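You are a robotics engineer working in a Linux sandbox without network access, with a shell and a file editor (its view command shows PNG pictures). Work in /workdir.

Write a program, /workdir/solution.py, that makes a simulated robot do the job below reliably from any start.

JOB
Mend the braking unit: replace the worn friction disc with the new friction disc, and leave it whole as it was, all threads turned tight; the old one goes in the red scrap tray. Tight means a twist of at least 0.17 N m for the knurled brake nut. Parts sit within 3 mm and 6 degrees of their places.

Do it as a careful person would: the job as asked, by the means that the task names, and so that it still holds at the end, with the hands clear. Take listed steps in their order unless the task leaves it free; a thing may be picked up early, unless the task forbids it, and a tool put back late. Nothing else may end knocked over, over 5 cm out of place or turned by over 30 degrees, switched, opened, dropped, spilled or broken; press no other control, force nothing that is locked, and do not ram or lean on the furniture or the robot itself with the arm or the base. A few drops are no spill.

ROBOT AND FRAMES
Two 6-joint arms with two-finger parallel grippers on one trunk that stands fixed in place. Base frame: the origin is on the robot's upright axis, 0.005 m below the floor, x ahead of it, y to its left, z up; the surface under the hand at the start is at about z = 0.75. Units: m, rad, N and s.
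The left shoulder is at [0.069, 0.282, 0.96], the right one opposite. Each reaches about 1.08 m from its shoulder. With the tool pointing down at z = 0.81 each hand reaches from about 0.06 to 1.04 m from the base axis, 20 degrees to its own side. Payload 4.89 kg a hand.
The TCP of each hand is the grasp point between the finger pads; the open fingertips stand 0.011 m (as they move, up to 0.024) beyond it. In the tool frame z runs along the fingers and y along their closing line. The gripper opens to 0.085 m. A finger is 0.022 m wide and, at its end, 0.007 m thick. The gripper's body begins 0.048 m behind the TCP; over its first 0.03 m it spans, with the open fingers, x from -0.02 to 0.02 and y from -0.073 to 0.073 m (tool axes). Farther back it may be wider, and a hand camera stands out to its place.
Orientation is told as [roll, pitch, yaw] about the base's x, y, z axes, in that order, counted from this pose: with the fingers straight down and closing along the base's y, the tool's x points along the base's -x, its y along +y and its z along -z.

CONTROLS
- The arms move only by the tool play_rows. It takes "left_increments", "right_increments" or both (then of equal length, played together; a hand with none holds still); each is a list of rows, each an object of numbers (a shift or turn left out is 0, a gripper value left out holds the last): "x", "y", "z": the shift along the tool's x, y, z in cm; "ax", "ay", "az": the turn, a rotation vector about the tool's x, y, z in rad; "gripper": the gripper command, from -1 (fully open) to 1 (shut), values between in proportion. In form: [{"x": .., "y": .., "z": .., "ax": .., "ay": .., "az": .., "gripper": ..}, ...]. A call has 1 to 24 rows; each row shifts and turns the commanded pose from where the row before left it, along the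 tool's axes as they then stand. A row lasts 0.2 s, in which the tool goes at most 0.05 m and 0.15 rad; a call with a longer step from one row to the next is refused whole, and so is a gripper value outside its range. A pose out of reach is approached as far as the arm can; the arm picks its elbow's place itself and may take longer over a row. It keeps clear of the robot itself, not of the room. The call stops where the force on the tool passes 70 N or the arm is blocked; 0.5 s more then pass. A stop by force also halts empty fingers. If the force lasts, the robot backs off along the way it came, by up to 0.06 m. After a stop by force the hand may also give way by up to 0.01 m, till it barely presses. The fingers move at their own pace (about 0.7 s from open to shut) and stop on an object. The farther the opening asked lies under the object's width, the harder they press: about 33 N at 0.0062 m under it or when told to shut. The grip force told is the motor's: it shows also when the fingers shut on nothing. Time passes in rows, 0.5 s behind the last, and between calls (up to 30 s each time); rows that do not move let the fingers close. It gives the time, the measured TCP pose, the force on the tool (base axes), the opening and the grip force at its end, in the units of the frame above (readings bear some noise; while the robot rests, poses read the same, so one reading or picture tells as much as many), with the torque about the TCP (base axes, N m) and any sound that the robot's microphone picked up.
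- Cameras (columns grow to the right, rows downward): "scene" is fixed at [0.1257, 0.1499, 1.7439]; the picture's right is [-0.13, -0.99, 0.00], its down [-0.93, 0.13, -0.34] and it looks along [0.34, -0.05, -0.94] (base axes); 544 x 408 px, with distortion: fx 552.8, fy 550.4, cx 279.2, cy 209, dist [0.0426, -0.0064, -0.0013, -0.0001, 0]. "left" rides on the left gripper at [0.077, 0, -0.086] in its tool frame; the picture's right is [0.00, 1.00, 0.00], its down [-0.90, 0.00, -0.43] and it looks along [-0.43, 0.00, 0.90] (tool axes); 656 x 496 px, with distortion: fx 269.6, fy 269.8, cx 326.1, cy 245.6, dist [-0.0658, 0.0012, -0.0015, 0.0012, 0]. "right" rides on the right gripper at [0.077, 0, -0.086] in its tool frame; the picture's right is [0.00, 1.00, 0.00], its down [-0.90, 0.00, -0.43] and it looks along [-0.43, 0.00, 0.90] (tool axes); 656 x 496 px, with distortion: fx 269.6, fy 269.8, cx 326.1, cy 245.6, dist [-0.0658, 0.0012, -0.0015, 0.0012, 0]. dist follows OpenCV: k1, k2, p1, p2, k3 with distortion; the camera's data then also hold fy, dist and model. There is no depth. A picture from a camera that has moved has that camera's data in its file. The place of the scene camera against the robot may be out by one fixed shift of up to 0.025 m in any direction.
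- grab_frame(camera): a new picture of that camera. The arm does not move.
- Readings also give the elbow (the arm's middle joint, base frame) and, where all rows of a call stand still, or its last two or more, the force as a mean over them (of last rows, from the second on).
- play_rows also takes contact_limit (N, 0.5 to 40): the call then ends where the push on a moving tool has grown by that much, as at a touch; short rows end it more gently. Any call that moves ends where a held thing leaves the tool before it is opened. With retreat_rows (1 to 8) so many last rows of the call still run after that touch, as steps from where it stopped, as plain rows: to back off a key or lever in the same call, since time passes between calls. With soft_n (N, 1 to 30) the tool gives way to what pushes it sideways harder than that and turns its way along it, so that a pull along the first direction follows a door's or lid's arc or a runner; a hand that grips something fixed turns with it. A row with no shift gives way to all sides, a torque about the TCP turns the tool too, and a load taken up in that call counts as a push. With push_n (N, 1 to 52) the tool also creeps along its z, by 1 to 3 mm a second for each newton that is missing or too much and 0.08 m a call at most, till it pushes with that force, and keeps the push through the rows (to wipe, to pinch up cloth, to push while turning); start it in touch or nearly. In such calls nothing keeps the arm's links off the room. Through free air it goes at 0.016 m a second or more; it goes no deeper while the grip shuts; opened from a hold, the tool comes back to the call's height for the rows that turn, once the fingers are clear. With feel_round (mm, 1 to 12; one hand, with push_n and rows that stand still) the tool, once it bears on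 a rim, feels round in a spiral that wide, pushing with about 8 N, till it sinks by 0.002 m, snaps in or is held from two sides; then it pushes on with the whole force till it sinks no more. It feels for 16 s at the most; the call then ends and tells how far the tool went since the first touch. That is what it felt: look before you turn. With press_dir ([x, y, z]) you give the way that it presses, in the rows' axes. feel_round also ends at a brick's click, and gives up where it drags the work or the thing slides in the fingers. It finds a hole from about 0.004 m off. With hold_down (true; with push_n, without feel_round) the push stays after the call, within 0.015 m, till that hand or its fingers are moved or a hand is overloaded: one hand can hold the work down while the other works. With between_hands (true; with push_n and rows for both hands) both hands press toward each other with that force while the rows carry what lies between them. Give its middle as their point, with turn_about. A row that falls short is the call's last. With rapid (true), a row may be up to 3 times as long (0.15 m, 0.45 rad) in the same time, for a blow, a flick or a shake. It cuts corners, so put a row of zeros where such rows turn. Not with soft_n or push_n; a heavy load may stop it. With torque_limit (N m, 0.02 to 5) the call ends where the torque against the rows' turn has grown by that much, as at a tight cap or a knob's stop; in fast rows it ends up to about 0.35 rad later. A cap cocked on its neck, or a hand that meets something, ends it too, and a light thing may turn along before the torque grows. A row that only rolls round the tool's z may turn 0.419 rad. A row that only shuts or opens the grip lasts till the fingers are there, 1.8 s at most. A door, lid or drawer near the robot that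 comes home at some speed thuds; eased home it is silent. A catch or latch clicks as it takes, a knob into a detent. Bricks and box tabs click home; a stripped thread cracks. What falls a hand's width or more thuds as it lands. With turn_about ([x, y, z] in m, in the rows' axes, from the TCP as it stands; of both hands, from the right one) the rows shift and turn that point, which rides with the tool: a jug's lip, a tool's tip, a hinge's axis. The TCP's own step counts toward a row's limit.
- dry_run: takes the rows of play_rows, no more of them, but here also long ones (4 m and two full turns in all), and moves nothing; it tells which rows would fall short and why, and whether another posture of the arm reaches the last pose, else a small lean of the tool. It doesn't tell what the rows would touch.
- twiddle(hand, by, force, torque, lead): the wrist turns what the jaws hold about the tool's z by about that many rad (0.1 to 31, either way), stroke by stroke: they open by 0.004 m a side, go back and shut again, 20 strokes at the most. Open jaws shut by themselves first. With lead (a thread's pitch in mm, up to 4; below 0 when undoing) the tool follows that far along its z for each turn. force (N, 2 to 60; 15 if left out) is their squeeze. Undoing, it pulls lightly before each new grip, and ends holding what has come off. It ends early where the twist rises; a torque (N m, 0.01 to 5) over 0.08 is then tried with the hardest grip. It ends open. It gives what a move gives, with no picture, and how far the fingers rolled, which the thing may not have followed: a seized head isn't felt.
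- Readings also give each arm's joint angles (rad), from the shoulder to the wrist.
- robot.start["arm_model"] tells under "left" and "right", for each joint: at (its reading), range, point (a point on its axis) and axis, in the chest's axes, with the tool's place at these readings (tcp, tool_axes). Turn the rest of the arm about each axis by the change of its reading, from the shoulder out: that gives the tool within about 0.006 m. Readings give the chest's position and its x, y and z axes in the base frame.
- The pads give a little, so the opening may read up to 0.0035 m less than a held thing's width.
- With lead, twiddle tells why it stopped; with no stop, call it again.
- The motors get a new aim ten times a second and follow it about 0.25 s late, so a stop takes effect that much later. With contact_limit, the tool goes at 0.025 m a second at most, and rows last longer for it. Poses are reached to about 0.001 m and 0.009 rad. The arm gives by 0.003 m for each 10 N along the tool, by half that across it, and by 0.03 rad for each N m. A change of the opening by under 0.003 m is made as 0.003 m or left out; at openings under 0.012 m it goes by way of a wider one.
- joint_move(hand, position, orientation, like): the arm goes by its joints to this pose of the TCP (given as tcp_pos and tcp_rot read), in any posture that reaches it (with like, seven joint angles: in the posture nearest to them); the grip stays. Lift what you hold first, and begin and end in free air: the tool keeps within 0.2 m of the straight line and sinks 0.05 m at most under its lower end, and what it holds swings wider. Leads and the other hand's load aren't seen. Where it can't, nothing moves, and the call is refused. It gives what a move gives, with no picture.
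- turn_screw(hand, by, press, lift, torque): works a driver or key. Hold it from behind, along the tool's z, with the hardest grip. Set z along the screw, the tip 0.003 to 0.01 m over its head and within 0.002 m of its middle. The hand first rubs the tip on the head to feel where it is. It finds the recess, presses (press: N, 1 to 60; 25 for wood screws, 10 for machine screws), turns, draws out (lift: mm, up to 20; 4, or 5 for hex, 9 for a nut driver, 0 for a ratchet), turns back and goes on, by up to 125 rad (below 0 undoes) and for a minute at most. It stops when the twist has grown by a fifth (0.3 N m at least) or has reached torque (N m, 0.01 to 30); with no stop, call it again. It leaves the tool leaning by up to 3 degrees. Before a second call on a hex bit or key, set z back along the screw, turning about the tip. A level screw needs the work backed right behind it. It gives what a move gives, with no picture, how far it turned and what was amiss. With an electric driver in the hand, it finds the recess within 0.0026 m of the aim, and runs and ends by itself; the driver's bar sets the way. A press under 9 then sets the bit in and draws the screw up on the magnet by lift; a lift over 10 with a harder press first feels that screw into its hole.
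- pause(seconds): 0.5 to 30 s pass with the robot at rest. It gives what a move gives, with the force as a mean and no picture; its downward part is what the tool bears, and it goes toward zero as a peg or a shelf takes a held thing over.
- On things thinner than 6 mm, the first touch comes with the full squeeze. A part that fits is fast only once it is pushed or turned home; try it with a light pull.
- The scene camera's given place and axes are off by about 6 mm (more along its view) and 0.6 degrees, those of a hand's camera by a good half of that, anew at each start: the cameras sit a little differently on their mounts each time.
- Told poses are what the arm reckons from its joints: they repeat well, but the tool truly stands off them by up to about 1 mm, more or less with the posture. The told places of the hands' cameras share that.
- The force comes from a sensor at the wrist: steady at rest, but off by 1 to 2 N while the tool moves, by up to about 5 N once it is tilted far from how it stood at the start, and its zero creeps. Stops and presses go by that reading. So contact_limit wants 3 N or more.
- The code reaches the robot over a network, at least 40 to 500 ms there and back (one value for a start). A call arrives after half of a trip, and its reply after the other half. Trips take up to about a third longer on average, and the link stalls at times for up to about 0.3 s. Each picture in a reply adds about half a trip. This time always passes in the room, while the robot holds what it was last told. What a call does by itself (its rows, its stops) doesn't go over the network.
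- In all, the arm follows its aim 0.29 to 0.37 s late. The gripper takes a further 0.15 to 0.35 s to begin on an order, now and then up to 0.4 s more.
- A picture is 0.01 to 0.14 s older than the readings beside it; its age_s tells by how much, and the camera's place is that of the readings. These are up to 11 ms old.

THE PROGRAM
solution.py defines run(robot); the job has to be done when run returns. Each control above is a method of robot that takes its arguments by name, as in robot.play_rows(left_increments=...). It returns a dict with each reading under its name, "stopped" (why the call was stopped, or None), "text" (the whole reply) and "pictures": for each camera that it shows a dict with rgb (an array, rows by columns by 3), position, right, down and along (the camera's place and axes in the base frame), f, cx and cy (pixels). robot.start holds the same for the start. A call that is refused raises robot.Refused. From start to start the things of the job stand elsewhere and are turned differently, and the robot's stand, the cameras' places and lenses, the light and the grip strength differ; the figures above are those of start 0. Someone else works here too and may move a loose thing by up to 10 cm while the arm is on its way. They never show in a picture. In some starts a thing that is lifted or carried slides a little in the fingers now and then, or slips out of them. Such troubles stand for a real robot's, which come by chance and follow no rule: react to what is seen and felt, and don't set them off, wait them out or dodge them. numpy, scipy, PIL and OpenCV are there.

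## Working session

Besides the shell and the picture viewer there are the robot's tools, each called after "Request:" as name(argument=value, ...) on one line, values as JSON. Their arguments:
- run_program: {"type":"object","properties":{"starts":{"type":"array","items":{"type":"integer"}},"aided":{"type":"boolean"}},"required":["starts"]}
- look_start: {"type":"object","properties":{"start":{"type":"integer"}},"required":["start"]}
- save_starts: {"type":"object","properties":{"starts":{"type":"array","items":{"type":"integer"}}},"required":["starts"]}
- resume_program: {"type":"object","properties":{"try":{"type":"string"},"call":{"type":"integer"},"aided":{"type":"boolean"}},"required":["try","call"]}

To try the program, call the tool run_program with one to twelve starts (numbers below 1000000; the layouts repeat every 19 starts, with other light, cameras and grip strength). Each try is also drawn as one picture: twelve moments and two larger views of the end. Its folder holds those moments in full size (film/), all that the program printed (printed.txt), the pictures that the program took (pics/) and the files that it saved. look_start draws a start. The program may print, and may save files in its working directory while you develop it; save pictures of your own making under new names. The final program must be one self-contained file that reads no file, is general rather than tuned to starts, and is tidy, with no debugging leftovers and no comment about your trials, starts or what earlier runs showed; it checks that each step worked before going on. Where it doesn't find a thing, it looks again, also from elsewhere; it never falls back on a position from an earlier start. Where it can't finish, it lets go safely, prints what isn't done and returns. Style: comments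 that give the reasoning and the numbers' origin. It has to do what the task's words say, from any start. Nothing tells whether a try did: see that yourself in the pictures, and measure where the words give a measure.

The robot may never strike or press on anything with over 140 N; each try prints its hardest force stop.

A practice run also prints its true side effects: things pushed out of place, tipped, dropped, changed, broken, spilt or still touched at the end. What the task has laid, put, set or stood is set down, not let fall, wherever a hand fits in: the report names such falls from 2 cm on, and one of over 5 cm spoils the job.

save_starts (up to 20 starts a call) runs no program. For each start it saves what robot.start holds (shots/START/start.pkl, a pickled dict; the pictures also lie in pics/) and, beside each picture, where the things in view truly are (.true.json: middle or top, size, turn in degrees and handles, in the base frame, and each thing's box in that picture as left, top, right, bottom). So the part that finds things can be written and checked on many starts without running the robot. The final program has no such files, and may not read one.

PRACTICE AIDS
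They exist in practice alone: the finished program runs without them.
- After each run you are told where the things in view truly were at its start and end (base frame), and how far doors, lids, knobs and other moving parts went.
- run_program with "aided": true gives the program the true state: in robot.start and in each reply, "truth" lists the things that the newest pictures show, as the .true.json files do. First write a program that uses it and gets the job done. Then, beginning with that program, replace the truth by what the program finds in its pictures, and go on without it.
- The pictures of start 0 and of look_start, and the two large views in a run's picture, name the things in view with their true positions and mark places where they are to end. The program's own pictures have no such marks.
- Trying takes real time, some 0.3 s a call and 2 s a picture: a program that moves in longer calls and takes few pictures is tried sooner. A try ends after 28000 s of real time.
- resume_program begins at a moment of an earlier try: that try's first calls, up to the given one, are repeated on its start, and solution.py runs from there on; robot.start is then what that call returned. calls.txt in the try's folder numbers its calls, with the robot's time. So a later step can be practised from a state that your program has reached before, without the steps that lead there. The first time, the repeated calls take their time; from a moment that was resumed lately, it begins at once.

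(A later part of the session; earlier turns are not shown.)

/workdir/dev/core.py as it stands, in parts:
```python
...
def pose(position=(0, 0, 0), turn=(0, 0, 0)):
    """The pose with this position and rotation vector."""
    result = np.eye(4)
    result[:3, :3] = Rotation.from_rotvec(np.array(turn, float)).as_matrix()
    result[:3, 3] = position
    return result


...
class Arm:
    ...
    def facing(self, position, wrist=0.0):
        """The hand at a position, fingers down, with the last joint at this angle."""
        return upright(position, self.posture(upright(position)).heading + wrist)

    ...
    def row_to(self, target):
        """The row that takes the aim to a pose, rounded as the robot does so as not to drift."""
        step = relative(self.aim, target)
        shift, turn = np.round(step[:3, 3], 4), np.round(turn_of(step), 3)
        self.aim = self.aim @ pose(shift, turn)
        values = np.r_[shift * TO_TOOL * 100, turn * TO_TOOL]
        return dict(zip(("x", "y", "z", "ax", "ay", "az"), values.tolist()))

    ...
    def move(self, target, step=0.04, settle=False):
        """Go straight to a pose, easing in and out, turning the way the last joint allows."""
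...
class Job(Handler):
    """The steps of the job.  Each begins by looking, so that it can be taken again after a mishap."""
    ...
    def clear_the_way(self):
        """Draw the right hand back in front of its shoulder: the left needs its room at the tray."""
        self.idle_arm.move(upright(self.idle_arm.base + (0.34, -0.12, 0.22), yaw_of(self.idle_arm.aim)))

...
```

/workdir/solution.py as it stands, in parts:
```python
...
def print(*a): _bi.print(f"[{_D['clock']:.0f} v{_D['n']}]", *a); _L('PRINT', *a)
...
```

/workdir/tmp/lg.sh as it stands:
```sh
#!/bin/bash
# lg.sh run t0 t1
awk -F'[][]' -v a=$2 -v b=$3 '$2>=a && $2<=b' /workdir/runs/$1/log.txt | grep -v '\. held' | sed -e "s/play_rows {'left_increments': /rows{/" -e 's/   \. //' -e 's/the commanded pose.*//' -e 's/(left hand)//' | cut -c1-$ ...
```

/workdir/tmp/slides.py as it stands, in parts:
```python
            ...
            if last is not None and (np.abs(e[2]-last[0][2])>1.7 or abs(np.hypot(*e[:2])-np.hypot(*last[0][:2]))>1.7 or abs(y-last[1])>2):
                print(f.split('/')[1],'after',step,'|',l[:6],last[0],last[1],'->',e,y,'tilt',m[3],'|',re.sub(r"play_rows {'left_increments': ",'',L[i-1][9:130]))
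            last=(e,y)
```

```bash
cd /workdir; f() { echo "== $1"; tmp/lg.sh $1 $2 $3 330 | grep 'search\|inspect the\|inspect nut\|grasp\|PRINT\|rows{1}.* [1-9][0-9]\.[0-9] q6'; }; f 020_start58 1383 1552; f 020_start61 1348 1490; f 020_start73 542 652;  f 020_start73 2610 2690; f 020_start74 498 560; f 020_start58 1000 1141; f 020_start73 1425 1724; f 020_start67 1504 1660
```

```text
== 020_start58
[1383] PRINT HARNESS drop ('the pressure plate', True) hand from unit [0.004 0.005 0.153]
[1383] PRINT fit the pressure plate: the pressure plate has slipped out of the fingers
[1404] search the pressure plate []
[1404] inspect the pressure plate False
[1435] search the pressure plate [('[0.3246 0.2096 0.7677] y0.0 t180.0', [0.99, 0.94], 'ERR [ 3.6 -0.4 -3.3] yaw -45.0 truetilt 180')]
[1465] search the pressure plate [('[0.3226 0.2101 0.7718] y90.0 t180.0', [0.93, 0.99, 0.92], 'ERR [1.6 0.1 0.8] yaw 45.0 truetilt 180')]
[1499] search the pressure plate []
[1499] inspect the pressure plate True [0.3223 0.21   0.7713] y0.0 t180.0 [0.97, 1.0, 0.94] ERR [ 1.3 -0.   0.3] yaw -45.0 truetilt 180
[1539] grasp the pressure plate [ 0.0138 -0.0238 -0.0101] y0.0 t180.0 0.031 hand [0.3489 0.2029 0.7814] y-104.8 t0.0 room 0.0036
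[1549] rows{1} [0.2611, 0.4355, 1.0629] [0.0, 0.004, 0.648] F [-0.1, 0.1, -0.8] Tz 0.0 gap 0.0 35.1 q6 -0.154 
[1551] PRINT fit the pressure plate: the jaws missed the pressure plate
== 020_start61
[1348] PRINT HARNESS drop ('nut 2', True) hand from unit [0.236 0.241 0.168]
[1348] PRINT fit and tighten nut 2: nut 2 has slipped out of the fingers
[1371] search nut 2 [('[0.6382 0.3969 0.7589] y-70.4 t90.0', [0.56, 0.81, 0.63], 'ERR [1.6 0.  2.9] yaw 0.0 truetilt 90')]
[1385] search nut 2 [('[0.6376 0.3973 0.7573] y-79.0 t87.8', [0.64, 0.89, 0.91], 'ERR [1.1 0.4 1.8] yaw -0.0 truetilt 90')]
[1385] inspect nut 2 True [0.6376 0.3973 0.7573] y-79.0 t87.8 [0.64, 0.89, 0.91] ERR [1.1 0.4 1.8] yaw -0.0 truetilt 90
[1398] grasp nut 2 [ 0.0107 -0.0173  0.02  ] y121.8 t90.0 0.02 hand [0.6571 0.4016 0.7777] y28.1 t15.2 room 0.0021
[1410] rows{1} [0.6569, 0.4015, 0.7766] [0.269, -0.038, 0.484] F [-1.5, 1.8, 0.8] Tz 0.02 gap 0.0201 33.9 q6 0.41 
[1447] search nut 2 [('[ 0.404  -0.0593  0.7576] y45.0 t90.0', [0.83, 0.88, 0.65], 'ERR [0.4 0.5 1.6] yaw -0.0 truetilt 90')]
[1447] inspect nut 2 True [ 0.404  -0.0593  0.7576] y45.0 t90.0 [0.83, 0.88, 0.65] ERR [0.4 0.5 1.6] yaw -0.0 truetilt 90
[1470] grasp nut 2 [ 0.0049 -0.0147  0.0312] y108.6 t37.5 0.02 hand [ 0.3761 -0.0454  0.7731] y153.5 t52.5 room 0.0036
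[1485] rows{1} [0.3534, -0.0334, 0.792] [-0.002, 0.922, 2.681] F [0.4, 1.7, -2.4] Tz -0.33 gap 0.0 27.6 q6 -2.864 
[1486] PRINT fit and tighten nut 2: the jaws missed nut 2
== 020_start73
[542] PRINT HARNESS drop ('the pressure plate', False) hand from unit [0.025 0.146 0.151]
[542] PRINT take the pressure plate off: the pressure plate has slipped out of the fingers
[569] search the pressure plate [('[0.503  0.3444 0.765 ] y-57.8 t172.4', [0.93, 0.95, 0.76], 'ERR [-0.3 -0.4  2.1] yaw -16.8 truetilt 172')]
[609] search the pressure plate [('[0.503  0.3447 0.7635] y-75.1 t172.0', [0.9, 0.96, 0.99], 'ERR [-0.  -0.   0.6] yaw -34.1 truetilt 172')]
[609] inspect the pressure plate True [0.503  0.3447 0.7635] y-75.1 t172.0 [0.9, 0.96, 0.99] ERR [-0.  -0.   0.6] yaw -34.1 truetilt 172
[609] grasp the pressure plate [ 0.0245 -0.0164 -0.0155] y-102.8 t131.2 0.031 hand [0.4917 0.3694 0.7827] y-1.7 t49.2 room 0.0058
[650] rows{1} [0.4921, 0.3704, 0.7962] [0.201, -0.84, -0.115] F [0.2, -1.1, 0.5] Tz 0.15 gap 0.0 31.1 q6 -0.232 
[651] PRINT take the pressure plate off: the jaws missed the pressure plate
== 020_start73
[2610] PRINT nut 2 is down and holds 0.23 N m
[2626] search nut 3 [('[0.5388 0.3811 0.7531] y-5.1 t90.0', [0.58, 0.8, 0.9], 'ERR [-0.2 -0.5  1.1] yaw -0.0 truetilt 90')]
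[2650] search nut 3 [('[0.5387 0.3817 0.7539] y-28.2 t90.0', [0.63, 0.87, 0.72], 'ERR [-0.3  0.2  1.9] yaw 0.0 truetilt 90')]
[2650] inspect nut 3 True [0.5387 0.3817 0.7539] y-28.2 t90.0 [0.63, 0.87, 0.72] ERR [-0.3  0.2  1.9] yaw 0.0 truetilt 90
[2667] grasp nut 3 [0.0133 0.0079 0.0312] y-149.2 t37.5 0.02 hand [0.5076 0.3803 0.7694] y-177.4 t52.5 room 0.0039
[2682] rows{1} [0.4999, 0.393, 0.8248] [0.001, 0.909, -3.091] F [0.4, -0.9, 0.3] Tz 0.15 gap 0.0 31.7 q6 2.911 
[2684] PRINT fit and tighten nut 3: the jaws missed nut 3
== 020_start74
[498] PRINT HARNESS drop ('the pressure plate', False) hand from unit [0.002 0.129 0.153]
[498] PRINT take the pressure plate off: the pressure plate has slipped out of the fingers
[522] search the pressure plate [('[0.371  0.2317 0.7655] y153.4 t180.0', [1.0, 1.0, 0.89], 'ERR [-1.  -0.3  0.5] yaw -12.6 truetilt 180')]
[559] search the pressure plate [('[0.3712 0.2319 0.7655] y-90.0 t180.0', [0.95, 0.95, 0.96], 'ERR [-0.8 -0.1  0.5] yaw -16.0 truetilt 180')]
[559] inspect the pressure plate True [0.3712 0.2319 0.7655] y-90.0 t180.0 [0.95, 0.95, 0.96] ERR [-0.8 -0.1  0.5] yaw -16.0 truetilt 180
[559] PRINT take the pressure plate off: the fingers cannot get at the pressure plate
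== 020_start58
[1010] search the new disc [('[0.5636 0.6897 0.7834] y-1.7 t90.0', [0.64, 0.8, 0.58], 'ERR [0.6 0.1 1.4] yaw 2.3 truetilt 90')]
[1010] inspect the new disc True [0.5636 0.6897 0.7834] y-1.7 t90.0 [0.64, 0.8, 0.58] ERR [0.6 0.1 1.4] yaw 2.3 truetilt 90
[1030] grasp the new disc [-0.0189 -0.01    0.023 ] y27.9 t90.0 0.028 hand [0.5843 0.6998 0.8047] y26.2 t0.0 room 0.0293
[1042] rows{1} [0.5848, 0.7005, 0.8048] [0.004, 0.004, 0.452] F [0.2, 0.4, -1.0] Tz 0.01 gap 0.0276 44.2 q6 -0.264 
[1080] search the new disc [('[0.5477 0.2542 0.7826] y-171.1 t90.0', [0.62, 0.79, 0.57], 'ERR [ 0.9 -0.6  0.6] yaw 28.9 truetilt 90')]
[1080] inspect the new disc True [0.5477 0.2542 0.7826] y-171.1 t90.0 [0.62, 0.79, 0.57] ERR [ 0.9 -0.6  0.6] yaw 28.9 truetilt 90
[1112] grasp the new disc [-0.0113 -0.0033  0.0342] y-163.5 t52.5 0.028 hand [0.5135 0.251  0.794 ] y15.5 t40.0 room 0.0031
[1138] rows{1} [0.513, 0.2514, 0.7941] [-0.02, -0.021, 0.818] F [-0.5, 0.9, -0.5] Tz 0.03 gap 0.0 26.9 q6 0.895 
[1140] PRINT fit the new disc: the jaws missed the new disc
== 020_start73
[1425] PRINT HARNESS drop ('the new disc', True) hand from unit [-0.     0.001  0.162]
[1425] PRINT fit the new disc: the new disc has slipped out of the fingers
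[1444] search the new disc [('[0.576  0.2642 0.7656] y26.6 t180.0', [0.79, 0.82, 0.98], 'ERR [-1.  -0.8  3.6] yaw 25.6 truetilt 180')]
[1476] search the new disc [('[0.5774 0.2651 0.7639] y0.0 t180.0', [0.91, 0.89, 0.87], 'ERR [0.4 0.1 1.9] yaw -1.0 truetilt 180')]
[1476] inspect the new disc True [0.5774 0.2651 0.7639] y0.0 t180.0 [0.91, 0.89, 0.87] ERR [0.4 0.1 1.9] yaw -1.0 truetilt 180
[1504] grasp the new disc [ 0.     -0.     -0.0044] y0.0 t180.0 0.058 hand [0.5774 0.2651 0.7683] y22.3 t0.0 room 0.0103
[1517] rows{1} [0.5777, 0.2654, 0.7673] [0.0, 0.003, 0.387] F [0.5, 0.3, -0.1] Tz 0.01 gap 0.0572 39.1 q6 0.426 
[1528] rows{1} [0.5395, 0.5, 0.889] [0.0, -0.002, -2.433] F [0.6, -0.6, -1.1] Tz -0.01 gap 0.0572 39.1 q6 -2.878 
[1550] search the new disc [('[0.5399 0.5003 0.7639] y180.0 t180.0', [0.88, 0.88, 0.92], 'ERR [-0.1  0.3  1.9] yaw -20.0 truetilt 180')]
[1550] inspect the new disc True [0.5399 0.5003 0.7639] y180.0 t180.0 [0.88, 0.88, 0.92] ERR [-0.1  0.3  1.9] yaw -20.0 truetilt 180
[1569] grasp the new disc [-0.0035  0.0061 -0.0009] y-60.0 t127.5 0.058 hand [0.5329 0.499  0.7648] y-169.3 t52.5 room 0.004
[1585] rows{1} [0.5183, 0.5001, 0.7858] [0.0, 0.918, -2.957] F [-0.1, -0.8, 0.0] Tz 0.1 gap 0.0 31.2 q6 2.827 
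[1587] PRINT fit the new disc: the jaws missed the new disc
[1619] search the new disc [('[0.5399 0.5003 0.7636] y-90.0 t180.0', [0.91, 0.9, 0.88], 'ERR [-0.1  0.3  1.6] yaw 10.0 truetilt 180')]
[1619] inspect the new disc True [0.5399 0.5003 0.7636] y-90.0 t180.0 [0.91, 0.9, 0.88] ERR [-0.1  0.3  1.6] yaw 10.0 truetilt 180
[1636] grasp the new disc [ 0.0018 -0.0068 -0.0009] y105.0 t127.5 0.058 hand [0.534  0.4963 0.7645] y-146.3 t52.5 room 0.0037
[1650] rows{1} [0.5339, 0.496, 0.7645] [-0.002, 0.913, -2.555] F [-0.9, -1.1, -0.1] Tz 0.04 gap 0.0559 38.1 q6 -2.99 
[1685] search the new disc []
[1685] inspect the new disc True [0.6596 0.2156 0.7737] y-159.2 t90.0 [0.69, 0.78, 0.53] ERR [-0.1 -0.2  2.7] yaw 12.8 truetilt 90
[1709] grasp the new disc [ 0.0157 -0.0145  0.023 ] y137.2 t90.0 0.028 hand [0.6809 0.2069 0.7951] y-22.1 t0.0 room 0.0303
[1721] rows{1} [0.6803, 0.2063, 0.7948] [0.0, 0.003, -0.384] F [0.6, -0.3, -0.3] Tz -0.02 gap 0.0273 38.5 q6 -0.257 
[1723] PRINT fit the new disc: the new disc has slipped out of the fingers
== 020_start67
[1504] PRINT HARNESS drop ('nut 3', True) hand from unit [0.149 0.182 0.148]
[1504] PRINT fit and tighten nut 3: nut 3 has slipped out of the fingers
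[1526] search nut 3 [('[0.548  0.5362 0.7551] y-138.5 t90.0', [0.6, 0.85, 0.79], 'ERR [-1.2 -0.4  1.1] yaw 0.0 truetilt 90')]
[1550] search nut 3 [('[0.5484 0.5365 0.7548] y-132.3 t90.0', [0.76, 0.89, 0.88], 'ERR [-0.9 -0.1  0.8] yaw 0.0 truetilt 90')]
[1550] inspect nut 3 True [0.5484 0.5365 0.7548] y-132.3 t90.0 [0.76, 0.89, 0.88] ERR [-0.9 -0.1  0.8] yaw 0.0 truetilt 90
[1567] grasp nut 3 [ 0.0084 -0.0142  0.013 ] y30.7 t90.0 0.026 hand [0.5611 0.5338 0.7713] y-101.6 t0.0 room 0.005
[1583] rows{1} [0.5614, 0.5344, 0.7714] [0.002, -0.004, -1.773] F [-0.1, -0.4, -0.8] Tz -0.02 gap 0.0259 42.9 q6 -2.262 
[1618] search nut 3 [('[0.4177 0.1375 0.7551] y53.6 t88.2', [0.69, 0.83, 0.77], 'ERR [-1.2  1.   1.5] yaw 0.0 truetilt 90')]
[1618] inspect nut 3 True [0.4177 0.1375 0.7551] y53.6 t88.2 [0.69, 0.83, 0.77] ERR [-1.2  1.   1.5] yaw 0.0 truetilt 90
[1640] grasp nut 3 [ 0.0078 -0.0134  0.0312] y120.0 t37.5 0.02 hand [0.3872 0.141  0.7716] y173.5 t50.7 room 0.0044
[1656] rows{1} [0.375, 0.1427, 0.7818] [-0.005, 0.879, 3.033] F [-5.6, -2.5, 1.5] Tz 0.26 gap 0.0 34.9 q6 -2.794 
[1658] PRINT fit and tighten nut 3: the jaws missed nut 3
```

```bash
cd /workdir; tmp/lg.sh 020_start58 1539 1551 260;echo;  tmp/lg.sh 020_start58 1112 1141 260; echo; tmp/lg.sh 020_start61 1470 1490 260; echo; tmp/lg.sh 020_start73 609 652 260; echo; tmp/lg.sh 020_start73 2667 2690 260; echo; tmp/lg.sh 020_start73 1569 1590 260; echo; tmp/lg.sh 020_start67 1640 1660 260; sed -n '1,5p' runs/020_start61/calls.txt
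```

```text
[1539] rows{10} [0.2533, 0.4567, 1.0728] [0.0, 0.0, 0.831] F [-0.3, 0.3, -1.0] Tz 0.0 gap 0.0704 0.1 q6 -0.105 ["left hand out of reach, approached as far as the arm can: row 2 (row 2: the arm would meet the robot's body; short by 0.015 m and 0.052 rad)"]
[1539]   view v154 ['fetch', 'look_for_room']
[1539] grasp the pressure plate [ 0.0138 -0.0238 -0.0101] y0.0 t180.0 0.031 hand [0.3489 0.2029 0.7814] y-104.8 t0.0 room 0.0036
[1542] rows{1} [0.2534, 0.4568, 1.0729] [0.0, 0.002, 0.832] F [-0.2, 0.2, -1.1] Tz 0.01 gap 0.0452 0.1 q6 -0.105 
[1543] rows{24} [0.2598, 0.4389, 1.0734] [0.002, 0.002, 0.648] F [-0.3, 0.8, -0.6] Tz 0.01 gap 0.0452 0.1 q6 -0.176 ["left hand out of reach, approached as far as the arm can: row 3 (row 3: the arm would meet the robot's body; short by 0.009 m and 0.087 rad)"]
[1544] rows{10} [0.2597, 0.439, 1.0671] [0.0, 0.004, 0.648] F [0.0, 0.4, -1.3] Tz 0.02 gap 0.0452 0.0 q6 -0.176 ["left hand out of reach, approached as far as the arm can: row 1 (row 1: the arm would meet the robot's body; short by 0.008 m and 0.0 rad)"]
[1544]   view v155 ['fetch', 'pick']
[1545] rows{24, 'contact_limit': 8} [0.2604, 0.4367, 1.0639] [0.002, 0.004, 0.648] F [-0.1, 0.7, -0.6] Tz 0.01 gap 0.0452 0.1 q6 -0.162 ["left hand out of reach, approached as far as the arm can: row 1 (row 1: the arm would meet the robot's body; short by 0.00
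[1546] rows{24, 'contact_limit': 8} [0.2613, 0.4365, 1.0639] [0.0, 0.004, 0.648] F [0.3, 0.5, -0.8] Tz 0.01 gap 0.0452 0.0 q6 -0.157 ["left hand out of reach, approached as far as the arm can: row 1 (row 1: the arm would meet the robot's body; short by 0.007 m
[1547] rows{3, 'contact_limit': 8} [0.2611, 0.4355, 1.0629] [0.0, 0.004, 0.648] F [-0.2, 0.0, -0.8] Tz 0.0 gap 0.0452 0.0 q6 -0.154 
[1549] rows{1} [0.2611, 0.4355, 1.0629] [0.0, 0.004, 0.648] F [-0.1, 0.1, -0.8] Tz 0.0 gap 0.0 35.1 q6 -0.154 
[1551] rows{1} [0.2611, 0.4355, 1.0629] [0.0, 0.004, 0.648] F [-0.1, -0.1, -0.9] Tz 0.0 gap 0.0452 0.1 q6 -0.154 
[1551] PRINT fit the pressure plate: the jaws missed the pressure plate

[1112] rows{10} [0.2539, 0.4582, 1.074] [0.003, -0.002, 0.836] F [0.0, 0.2, -1.0] Tz 0.03 gap 0.0704 0.0 q6 -0.099 ["left hand out of reach, approached as far as the arm can: row 2 (row 2: the arm would meet the robot's body; short by 0.016 m and 0.052 rad)"]
[1112]   view v107 ['fetch', 'look_for_room']
[1112] grasp the new disc [-0.0113 -0.0033  0.0342] y-163.5 t52.5 0.028 hand [0.5135 0.251  0.794 ] y15.5 t40.0 room 0.0031
[1114] rows{1} [0.2539, 0.4581, 1.074] [0.003, 0.0, 0.836] F [-0.8, 0.5, -1.4] Tz 0.03 gap 0.0424 0.0 q6 -0.098 
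[1115] rows{9} [0.2624, 0.4498, 1.0741] [-0.021, -0.014, 0.818] F [-0.4, 0.9, -0.8] Tz 0.01 gap 0.0424 0.0 q6 -0.077 ["left hand out of reach, approached as far as the arm can: row 2 (row 2: the arm would meet the robot's body; short by 0.038 m and 0.122 rad)"
[1116] rows{9} [0.2624, 0.4499, 1.0732] [-0.021, -0.014, 0.818] F [-0.7, 0.8, -0.5] Tz 0.03 gap 0.0424 0.1 q6 -0.077 ["left hand out of reach, approached as far as the arm can: row 1 (row 1: the arm would meet the robot's body; short by 0.013 m and 0.0 rad)"]
[1116]   view v108 ['fetch', 'pick']
[1125] rows{24, 'contact_limit': 8} [0.3743, 0.3603, 0.9475] [-0.021, -0.014, 0.818] F [0.0, 0.9, -1.0] Tz 0.03 gap 0.0424 0.0 q6 0.565 
[1133] rows{24, 'contact_limit': 8} [0.4874, 0.2714, 0.8221] [-0.023, -0.014, 0.819] F [-0.5, 1.6, -0.8] Tz 0.02 gap 0.0424 0.0 q6 0.852 
[1136] rows{8, 'contact_limit': 8} [0.5131, 0.2517, 0.794] [-0.023, -0.014, 0.819] F [-1.0, 1.4, -0.2] Tz 0.02 gap 0.0424 0.1 q6 0.892 
[1138] rows{1} [0.513, 0.2514, 0.7941] [-0.02, -0.021, 0.818] F [-0.5, 0.9, -0.5] Tz 0.03 gap 0.0 26.9 q6 0.895 
[1140] rows{1} [0.513, 0.2514, 0.7941] [-0.02, -0.021, 0.818] F [-0.6, 1.1, -0.4] Tz 0.03 gap 0.0424 0.0 q6 0.895 
[1140] PRINT fit the new disc: the jaws missed the new disc
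[1141] rows{1} [0.513, 0.2514, 0.7941] [-0.02, -0.021, 0.818] F [-0.4, 1.2, -0.6] Tz 0.03 gap 0.0545 0.1 q6 0.895 

[1470] rows{14} [0.3871, 0.131, 1.0674] [-0.002, 0.005, -0.417] F [-1.1, 0.4, 0.0] Tz 0.02 gap 0.0701 0.0 q6 -0.005 
[1470]   view v131 ['fetch', 'look_for_room']
[1470] grasp nut 2 [ 0.0049 -0.0147  0.0312] y108.6 t37.5 0.02 hand [ 0.3761 -0.0454  0.7731] y153.5 t52.5 room 0.0036
[1472] rows{1} [0.3871, 0.131, 1.0674] [-0.002, 0.005, -0.415] F [-1.3, 0.3, -0.3] Tz 0.02 gap 0.0341 0.0 q6 -0.005 
[1477] rows{24} [0.3488, -0.0033, 1.0669] [0.435, 0.663, -2.95] F [0.4, 1.6, -2.6] Tz -0.29 gap 0.0341 0.1 q6 -2.372 
[1479] rows{5} [0.3417, -0.0279, 1.0667] [-0.003, 0.922, 2.679] F [-0.1, 1.7, -2.7] Tz -0.32 gap 0.0341 0.0 q6 -2.854 
[1482] rows{10} [0.3422, -0.0277, 0.8021] [-0.002, 0.922, 2.681] F [-0.1, 1.1, -3.0] Tz -0.26 gap 0.0341 0.2 q6 -2.854 
[1482]   view v132 ['fetch', 'pick']
[1483] rows{9, 'contact_limit': 8} [0.3535, -0.0335, 0.7932] [-0.002, 0.922, 2.681] F [0.2, 1.5, -2.5] Tz -0.3 gap 0.0341 0.1 q6 -2.864 ["left hand out of reach, approached as far as the arm can: row 3 (row 3: the arm would meet the robot's body; short by 0.00
[1485] rows{1} [0.3534, -0.0334, 0.792] [-0.002, 0.922, 2.681] F [0.4, 1.7, -2.4] Tz -0.33 gap 0.0 27.6 q6 -2.864 
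[1486] rows{1} [0.3534, -0.0334, 0.792] [-0.002, 0.922, 2.681] F [0.3, 1.6, -2.7] Tz -0.31 gap 0.0341 0.1 q6 -2.864 
[1486] PRINT fit and tighten nut 2: the jaws missed nut 2
[1488] rows{1} [0.3534, -0.0334, 0.792] [-0.002, 0.922, 2.681] F [0.4, 1.8, -2.6] Tz -0.34 gap 0.0459 0.1 q6 -2.864 

[609] rows{16} [0.5028, 0.3454, 0.8885] [0.0, -0.002, 1.637] F [0.3, -0.2, -0.1] Tz 0.01 gap 0.0699 0.0 q6 1.503 
[609]   view v052 ['locate', 'inspect']
[609] search the pressure plate [('[0.503  0.3447 0.7635] y-75.1 t172.0', [0.9, 0.96, 0.99], 'ERR [-0.  -0.   0.6] yaw -34.1 truetilt 172')]
[609] inspect the pressure plate True [0.503  0.3447 0.7635] y-75.1 t172.0 [0.9, 0.96, 0.99] ERR [-0.  -0.   0.6] yaw -34.1 truetilt 172
[609] grasp the pressure plate [ 0.0245 -0.0164 -0.0155] y-102.8 t131.2 0.031 hand [0.4917 0.3694 0.7827] y-1.7 t49.2 room 0.0058
[640] rows{1} [0.5028, 0.3454, 0.8885] [0.0, -0.002, 1.637] F [0.3, -0.3, -0.1] Tz 0.0 gap 0.0447 0.1 q6 1.503 
[641] rows{1} [0.5027, 0.3451, 0.8944] [0.0, -0.002, 1.637] F [-0.1, -0.4, -0.1] Tz 0.0 gap 0.0447 0.1 q6 1.503 
[645] rows{17} [0.5055, 0.3749, 0.8942] [0.202, -0.842, -0.117] F [-0.5, -1.1, 0.8] Tz 0.13 gap 0.0447 0.1 q6 -0.237 
[647] rows{6} [0.491, 0.3713, 0.8052] [0.201, -0.84, -0.115] F [-0.1, -0.7, 0.3] Tz 0.1 gap 0.0447 0.0 q6 -0.234 
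[647]   view v053 ['take_off', 'pick']
[648] rows{5, 'contact_limit': 8} [0.4921, 0.3704, 0.7962] [0.202, -0.84, -0.115] F [0.2, -1.2, 0.5] Tz 0.17 gap 0.0447 0.0 q6 -0.232 ["left hand out of reach, approached as far as the arm can: row 2 (row 2: the arm would meet the robot's body; short by 0.004 
[650] rows{1} [0.4921, 0.3704, 0.7962] [0.201, -0.84, -0.115] F [0.2, -1.1, 0.5] Tz 0.15 gap 0.0 31.1 q6 -0.232 
[651] rows{1} [0.4921, 0.3704, 0.7961] [0.201, -0.84, -0.115] F [0.0, -1.1, 0.5] Tz 0.16 gap 0.0447 0.1 q6 -0.232 
[651] PRINT take the pressure plate off: the jaws missed the pressure plate

[2667] rows{20} [0.4359, 0.1821, 1.0632] [0.0, 0.0, -0.258] F [1.0, 0.5, -0.7] Tz 0.0 gap 0.0707 0.1 q6 0.0 
[2667]   view v250 ['fetch', 'look_for_room']
[2667] grasp nut 3 [0.0133 0.0079 0.0312] y-149.2 t37.5 0.02 hand [0.5076 0.3803 0.7694] y-177.4 t52.5 room 0.0039
[2669] rows{1} [0.4359, 0.1822, 1.0632] [0.0, 0.0, -0.257] F [1.0, 0.1, -0.5] Tz 0.0 gap 0.0335 0.0 q6 0.002 
[2675] rows{24} [0.4851, 0.3426, 1.0629] [-0.544, 0.449, 2.236] F [0.4, -1.0, 0.4] Tz 0.12 gap 0.0335 0.0 q6 2.206 
[2677] rows{8} [0.5008, 0.3935, 1.063] [0.004, 0.909, -3.089] F [0.6, -1.2, 0.3] Tz 0.18 gap 0.0335 0.0 q6 2.911 
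[2680] rows{10} [0.4999, 0.3929, 0.8248] [0.0, 0.909, -3.091] F [0.7, -0.8, 0.3] Tz 0.15 gap 0.0335 0.2 q6 2.911 ["left hand out of reach, approached as far as the arm can: row 7 (row 7: the arm would meet the robot's body; short by 0.012 m and 0.0 rad)"]
[2680]   view v251 ['fetch', 'pick']
[2681] rows{10, 'contact_limit': 8} [0.4999, 0.393, 0.8248] [0.001, 0.909, -3.091] F [0.8, -1.0, 0.3] Tz 0.17 gap 0.0335 0.1 q6 2.911 ["left hand out of reach, approached as far as the arm can: row 1 (row 1: the arm would meet the robot's body; short by 0.008 
[2682] rows{1} [0.4999, 0.393, 0.8248] [0.001, 0.909, -3.091] F [0.4, -0.9, 0.3] Tz 0.15 gap 0.0 31.7 q6 2.911 
[2684] rows{1} [0.4999, 0.393, 0.8248] [0.001, 0.909, -3.091] F [0.7, -0.9, 0.1] Tz 0.16 gap 0.0341 0.1 q6 2.911 
[2684] PRINT fit and tighten nut 3: the jaws missed nut 3
[2685] rows{1} [0.4999, 0.393, 0.8248] [0.001, 0.909, -3.091] F [0.6, -0.8, 0.3] Tz 0.16 gap 0.046 0.1 q6 2.911 

[1569] rows{7} [0.3584, 0.0469, 1.0627] [-0.002, -0.004, -0.609] F [0.8, -0.2, -0.7] Tz -0.02 gap 0.072 0.0 q6 0.003 
[1569]   view v150 ['fetch', 'look_for_room']
[1569] grasp the new disc [-0.0035  0.0061 -0.0009] y-60.0 t127.5 0.058 hand [0.5329 0.499  0.7648] y-169.3 t52.5 room 0.004
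[1576] rows{24} [0.4546, 0.3528, 1.0631] [-0.599, 0.166, 1.986] F [0.0, -1.3, -0.4] Tz 0.11 gap 0.072 0.0 q6 1.866 
[1579] rows{12} [0.5011, 0.5009, 1.063] [-0.009, 0.913, -2.964] F [-0.4, -1.5, -0.6] Tz 0.18 gap 0.072 0.0 q6 2.786 
[1581] rows{10} [0.5009, 0.5013, 0.8116] [0.0, 0.918, -2.957] F [-0.4, -1.2, 0.0] Tz 0.12 gap 0.072 0.1 q6 2.789 ["left hand out of reach, approached as far as the arm can: row 8 (row 8: the arm would meet the robot's body; short by 0.012 m and 0.0 rad)"]
[1581]   view v151 ['fetch', 'pick']
[1584] rows{10, 'contact_limit': 8} [0.5176, 0.4999, 0.7859] [0.002, 0.918, -2.955] F [-0.1, -0.8, 0.0] Tz 0.12 gap 0.072 0.0 q6 2.826 ["left hand out of reach, approached as far as the arm can: row 5 (row 5: the arm would meet the robot's body; short by 0.007
[1585] rows{1} [0.5183, 0.5001, 0.7858] [0.0, 0.918, -2.957] F [-0.1, -0.8, 0.0] Tz 0.1 gap 0.0 31.2 q6 2.827 
[1587] rows{1} [0.5183, 0.5001, 0.7858] [0.0, 0.918, -2.957] F [0.0, -0.9, -0.2] Tz 0.11 gap 0.0723 0.1 q6 2.827 
[1587] PRINT fit the new disc: the jaws missed the new disc
[1588] rows{1} [0.5183, 0.5001, 0.7859] [0.0, 0.918, -2.957] F [0.1, -0.9, 0.2] Tz 0.11 gap 0.0845 0.0 q6 2.827 

[1640] rows{20} [0.3385, 0.302, 1.0634] [-0.002, -0.005, 0.047] F [0.1, 0.0, -1.4] Tz -0.03 gap 0.0706 0.0 q6 -0.012 
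[1640]   view v147 ['fetch', 'look_for_room']
[1640] grasp nut 3 [ 0.0078 -0.0134  0.0312] y120.0 t37.5 0.02 hand [0.3872 0.141  0.7716] y173.5 t50.7 room 0.0044
[1642] rows{1} [0.3385, 0.3019, 1.0634] [-0.001, -0.005, 0.056] F [0.1, 0.0, -1.2] Tz -0.03 gap 0.0346 0.1 q6 -0.003 
[1647] rows{24} [0.3494, 0.1743, 1.0634] [0.466, 0.573, -2.498] F [-3.7, -2.1, 1.3] Tz 0.19 gap 0.0346 0.1 q6 -2.213 
[1649] rows{6} [0.3514, 0.1447, 1.0632] [-0.005, 0.88, 3.031] F [-4.9, -2.4, 1.0] Tz 0.24 gap 0.0346 0.0 q6 -2.758 
[1652] rows{10} [0.3516, 0.1456, 0.8013] [-0.005, 0.879, 3.033] F [-4.5, -2.5, 1.2] Tz 0.26 gap 0.0346 0.0 q6 -2.758 
[1652]   view v148 ['fetch', 'pick']
[1655] rows{9, 'contact_limit': 8} [0.375, 0.1427, 0.7818] [-0.005, 0.879, 3.033] F [-5.4, -2.4, 1.6] Tz 0.25 gap 0.0346 0.1 q6 -2.794 ["left hand out of reach, approached as far as the arm can: row 5 (row 5: the arm would meet the robot's body; short by 0.005
[1656] rows{1} [0.375, 0.1427, 0.7818] [-0.005, 0.879, 3.033] F [-5.6, -2.5, 1.5] Tz 0.26 gap 0.0 34.9 q6 -2.794 
[1658] rows{1} [0.375, 0.1427, 0.7818] [-0.005, 0.879, 3.033] F [-5.4, -2.5, 1.8] Tz 0.26 gap 0.0338 0.1 q6 -2.794 
[1658] PRINT fit and tighten nut 3: the jaws missed nut 3
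[1659] rows{1} [0.375, 0.1427, 0.7818] [-0.005, 0.879, 3.033] F [-5.6, -2.3, 1.7] Tz 0.24 gap 0.0461 0.1 q6 -2.794 
1 3.1 s play_rows
2 4.7 s play_rows
3 7.4 s play_rows
4 7.6 s grab_frame
5 12.2 s play_rows
```

```bash
cd /workdir; grep -c 'out of reach' runs/01[2-9]*/log.txt runs/020*/log.txt | grep -v ':0'; grep -h 'out of reach' runs/01[4-7]*/log.txt | sed -e "s/play_rows {'left_increments': /rows{/" -e 's/F \[.*q6//' -e 's/left hand out of reach, approached as far as the arm can//' | cut -c1-220 | head -30; cat runs/0[12]*/log.txt | grep -o '\["[^"]*"\|\['"'"'[a-z][^'"'"']*'"'" | sed 's/[0-9.]\+/N/g' | cut -c1-150 | sort | uniq -c | sort -rn | head -50
```

```text
runs/012_start5/log.txt:1
runs/014_start36/log.txt:1
runs/019_start61/log.txt:5
runs/019_start64/log.txt:40
runs/020_start58/log.txt:41
runs/020_start61/log.txt:7
runs/020_start67/log.txt:2
runs/020_start73/log.txt:24
runs/020_start74/log.txt:1
[76]    . rows{19} [0.2022, -0.2035, 1.0599] [-0.005, -0.002, -1.14]  -0.005 [': row 16 (row 16: the arm would meet the other arm; short by 0.008 m and 0.0 rad)']
   6829 ['locate'
   1244 ["stopped in row N (left hand): the force on the tool changed by as much as was asked; the commanded pose now lies on the row's line, as far along as 
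    930 ['attempt'
    865 ['fetch'
    656 ['take_off'
    651 ['remove_nut'
    627 ['park'
    429 ['install'
    366 ['remove'
    342 ['install_nut'
    148 ['start_thread'
    142 ['stopped in row N (left hand): the torque grew by the amount asked; the commanded pose is now the measured one'
    109 ['heard: pop'
     92 ['press_cover'
     89 ['calibrate'
     75 ['find_nuts'
     75 ["left hand out of reach, approached as far as the arm can: row N (row N: the arm would meet the robot's body; short by N m and N rad)"
     70 ['heard: thud'
     64 ['scrap_worn_disc'
     53 ['heard: snap'
     48 ['left hand out of reach, approached as far as the arm can: row N (row N: the arm would meet the other arm; short by N m and N rad)'
     35 ['stops so far: N'
     23 ['stopped in row N (left hand): the held thing left the tool; the commanded pose is now the measured one'
     14 ['run'
      4 ['heard: thud, thud'
      3 ['heard: thud, thud, thud'
      1 ['heard: thud, thud, thud, thud'
```

```bash
cd /workdir; grep -h 'out of reach' runs/019_start64/log.txt runs/020_start74/log.txt runs/012_start5/log.txt runs/019_start61/log.txt| sed -e "s/play_rows {'left_increments': /rows{/" -e 's/F \[.*q6//' -e 's/left hand out of reach, approached as far as the arm can//' | cut -c1-200 | awk 'NR<8||NR>39'
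cp dev/core.py solution.py; cat >> solution.py <<'E'

def run(robot):
    j = Job(robot); j.clear_the_way(); arm = j.arm
    arm.move(arm.facing((0.6, 0.2, 1.0)), settle=True)
    def dry(*poses):
        aim = arm.aim; rows = [arm.row_to(p) for p in poses]; arm.aim = aim
        return robot.dry_run(left_increments=rows)
    for hs in ([arm.facing((x, 0.45, 1.07)) for x in np.arange(0.4, 0.2, -0.02)], [arm.facing((0.6, 0.2, 0.9))],
               [arm.facing((x, 0.38, 0.78)) @ pose(turn=(0, -0.9, 0)) for x in np.arange(0.7, 0.3, -0.02)]):
        d = dry(*hs); print({k: v for k, v in d.items() if k != 'pictures'})
E
```

```text
[718]    . rows{7} [0.1916, -0.196, 1.0686] [0.0, 0.003, -0.822]  0.323 [': row 1 (row 1: the arm would meet the other arm; short by 0.023 m and 0.07 rad)']
[721]    . rows{6} [0.1938, -0.2, 1.0707] [0.0, 0.004, -0.837]  0.307 [': row 1 (row 1: the arm would meet the other arm; short by 0.01 m and 0.035 rad)']
[735]    . rows{11} [0.1938, -0.1998, 1.0708] [0.0, 0.002, -0.837]  0.307 [': row 1 (row 1: the arm would meet the other arm; short by 0.007 m and 0.035 rad)']
[736]    . rows{12} [0.1938, -0.1998, 1.0708] [0.0, 0.002, -0.837]  0.307 [': row 1 (row 1: the arm would meet the other arm; short by 0.004 m and 0.035 rad)']
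[1138]    . rows{7} [0.1911, -0.1936, 1.0739] [-0.002, 0.001, -0.815]  0.328 [': row 1 (row 1: the arm would meet the other arm; short by 0.025 m and 0.087 rad)']
[1139]    . rows{4} [0.1961, -0.2032, 1.0736] [-0.004, 0.0, -0.845]  0.297 [': row 1 (row 1: the arm would meet the other arm; short by 0.004 m and 0.017 rad)']
[1150]    . rows{9} [0.1961, -0.2031, 1.0737] [-0.004, 0.0, -0.845]  0.297 [': row 1 (row 1: the arm would meet the other arm; short by 0.007 m and 0.035 rad)']
[3070]    . rows{14} [0.2101, -0.235, 1.068] [-0.028, -0.06, -0.766]  0.375 [': row 2 (row 2: the arm would meet the other arm; short by 0.01 m and 0.035 rad)']
[87]    . rows{19} [0.2012, -0.2056, 1.0678] [0.0, 0.004, -1.16]  -0.023 [': row 16 (row 16: the arm would meet the other arm; short by 0.005 m and 0.0 rad)']
[364]    . rows{18} [0.2228, -0.2192, 1.0621] [-0.002, -0.005, -1.112]  0.005 [': row 16 (row 16: the arm would meet the other arm; short by 0.007 m and 0.017 rad)']
[869]    . rows{17, 'contact_limit': 4} [0.3072, -0.3941, 0.7989] [0.005, -0.002, -1.121]  -0.002 [': row 3 (row 3: the arm would meet the other arm; short by 0.006 m and 0.0 rad)']
[954]    . rows{17, 'contact_limit': 4} [0.3066, -0.394, 0.7982] [-0.002, -0.001, -1.119]  0.0 [': row 3 (row 3: the arm would meet the other arm; short by 0.006 m and 0.0 rad)']
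[1040]    . rows{17, 'contact_limit': 4} [0.3073, -0.3936, 0.7986] [0.002, 0.002, -1.12]  -0.003 [': row 3 (row 3: the arm would meet the other arm; short by 0.005 m and 0.0 rad)']
[1124]    . rows{17, 'contact_limit': 4} [0.3073, -0.3948, 0.7982] [-0.002, -0.003, -1.119]  -0.002 [': row 3 (row 3: the arm would meet the other arm; short by 0.005 m and 0.0 rad)']
[1208]    . rows{17, 'contact_limit': 4} [0.3068, -0.3939, 0.797] [-0.002, 0.005, -1.117]  0.002 [': row 3 (row 3: the arm would meet the other arm; short by 0.005 m and 0.0 rad)']
```

Request:
run_program(starts=[58], aided=true)

```text
start 58: the program ran to its end; ended at 8 s after 5 calls; force stops 0; side effects: none; picture: runs/021_start58/film.png
truly, at the start (base frame, m): braking unit middle [0.401, 0.357, 0.798], turned -40.0 degrees; new friction disc middle [0.441, 0.567, 0.771], turned 0.0 degrees; red brake cover middle [0.401, 0.357, 0.842], turned -40.0 degrees; red scrap tray top [0.565, -0.04, 0.757], turned -60.0 degrees; spares board middle [0.467, 0.561, 0.757], turned -85.0 degrees; brake leaflet middle [0.7, 0.357, 0.886], turned -84.0 degrees; red scrap tray middle [0.565, -0.04, 0.765], turned -60.0 degrees
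truly, at the end (base frame, m): braking unit middle [0.401, 0.357, 0.798], turned -40.0 degrees; new friction disc middle [0.441, 0.567, 0.771], turned 0.0 degrees; red brake cover middle [0.401, 0.357, 0.842], turned -40.0 degrees; red scrap tray top [0.565, -0.04, 0.757], turned -60.0 degrees; brake leaflet middle [0.7, 0.357, 0.886], turned -84.0 degrees; red scrap tray middle [0.565, -0.04, 0.765], turned -60.0 degrees
ot_top_z': [0.753, 1.018]}, {'name': 'red scrap tray', 'centre': [0.565, -0.04, 0.765], 'size': [0.14, 0.12, 0.025], 'yaw': -60.0, 'tilt': 0, 'foot_top_z': [0.753, 0.778]}]}
{'stopped': None, 'text': 'every row is in reach', 'every row is in reach': '', 'truth': [{'name': 'braking unit', 'centre': [0.401, 0.357, 0.798], 'size': [0.15, 0.13, 0.09], 'yaw': -40.0, 'tilt': 0, 'foot_top_z': [0.753, 0.843]}, {'name': 'new friction disc', 'centre': [0.441, 0.567, 0.771], 'size': [0.058, 0.058, 0.02], 'yaw': 0.0, 'tilt': 0, 'foot_top_z': [0.761, 0.781]}, {'name': 'red brake cover', 'centre': [0.401, 0.357, 0.842], 'size': [0.105, 0.105, 0.092], 'yaw': -40.0, 'tilt': 0, 'foot_top_z': [0.796, 0.888]}, {'name': 'red scrap tray', 'top': [0.565, -0.04, 0.757], 'size': [0.128, 0.108], 'yaw': -60.0}, {'name': 'brake leaflet', 'centre': [0.7, 0.357, 0.886], 'size': [0.42, 0.193, 0.265], 'yaw': -84.0, 'tilt': 0, 'foot_top_z': [0.753, 1.018]}, {'name': 'red scrap tray', 'centre': [0.565, -0.04, 0.765], 'size': [0.14, 0.12, 0.025], 'yaw': -60.0, 'tilt': 0, 'foot_top_z': [0.753, 0.778]}]}
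{'stopped': None, 'text': "left hand would fall short: row 12, 13, 14, 15, 16, 17, 18, 19, 20 (row 12: the arm would meet the robot's body; short by 0.019 m and 0.017 rad; no clear posture reaches the last pose from here; it does with the tool turned by [0.157, 0.052, 0.209] rad about the base axes)", 'left hand would fall short': "row 12, 13, 14, 15, 16, 17, 18, 19, 20 (row 12: the arm would meet the robot's body; short by 0.019 m and 0.017 rad; no clear posture reaches the last pose from here; it does with the tool turned by [0.157, 0.052, 0.209] rad about the base axes)", 'truth': [{'name': 'braking unit', 'centre': [0.401, 0.357, 0.798], 'size': [0.15, 0.13, 0.09], 'yaw': -40.0, 'tilt': 0, 'foot_top_z': [0.753, 0.843]}, {'name': 'new friction disc', 'centre': [0.441, 0.567, 0.771], 'size': [0.058, 0.058, 0.02], 'yaw': 0.0, 'tilt': 0, 'foot_top_z': [0.761, 0.781]}, {'name': 'red brake cover', 'centre': [0.401, 0.357, 0.842], 'size': [0.105, 0.105, 0.092], 'yaw': -40.0, 'tilt': 0, 'foot_top_z': [0.796, 0.888]}, {'name': 'red scrap tray', 'top': [0.565, -0.04, 0.757], 'size': [0.128, 0.108], 'yaw': -60.0}, {'name': 'brake leaflet', 'centre': [0.7, 0.357, 0.886], 'size': [0.42, 0.193, 0.265], 'yaw': -84.0, 'tilt': 0, 'foot_top_z': [0.753, 1.018]}, {'name': 'red scrap tray', 'centre': [0.565, -0.04, 0.765], 'size': [0.14, 0.12, 0.025], 'yaw': -60.0, 'tilt': 0, 'foot_top_z': [0.753, 0.778]}]}
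```

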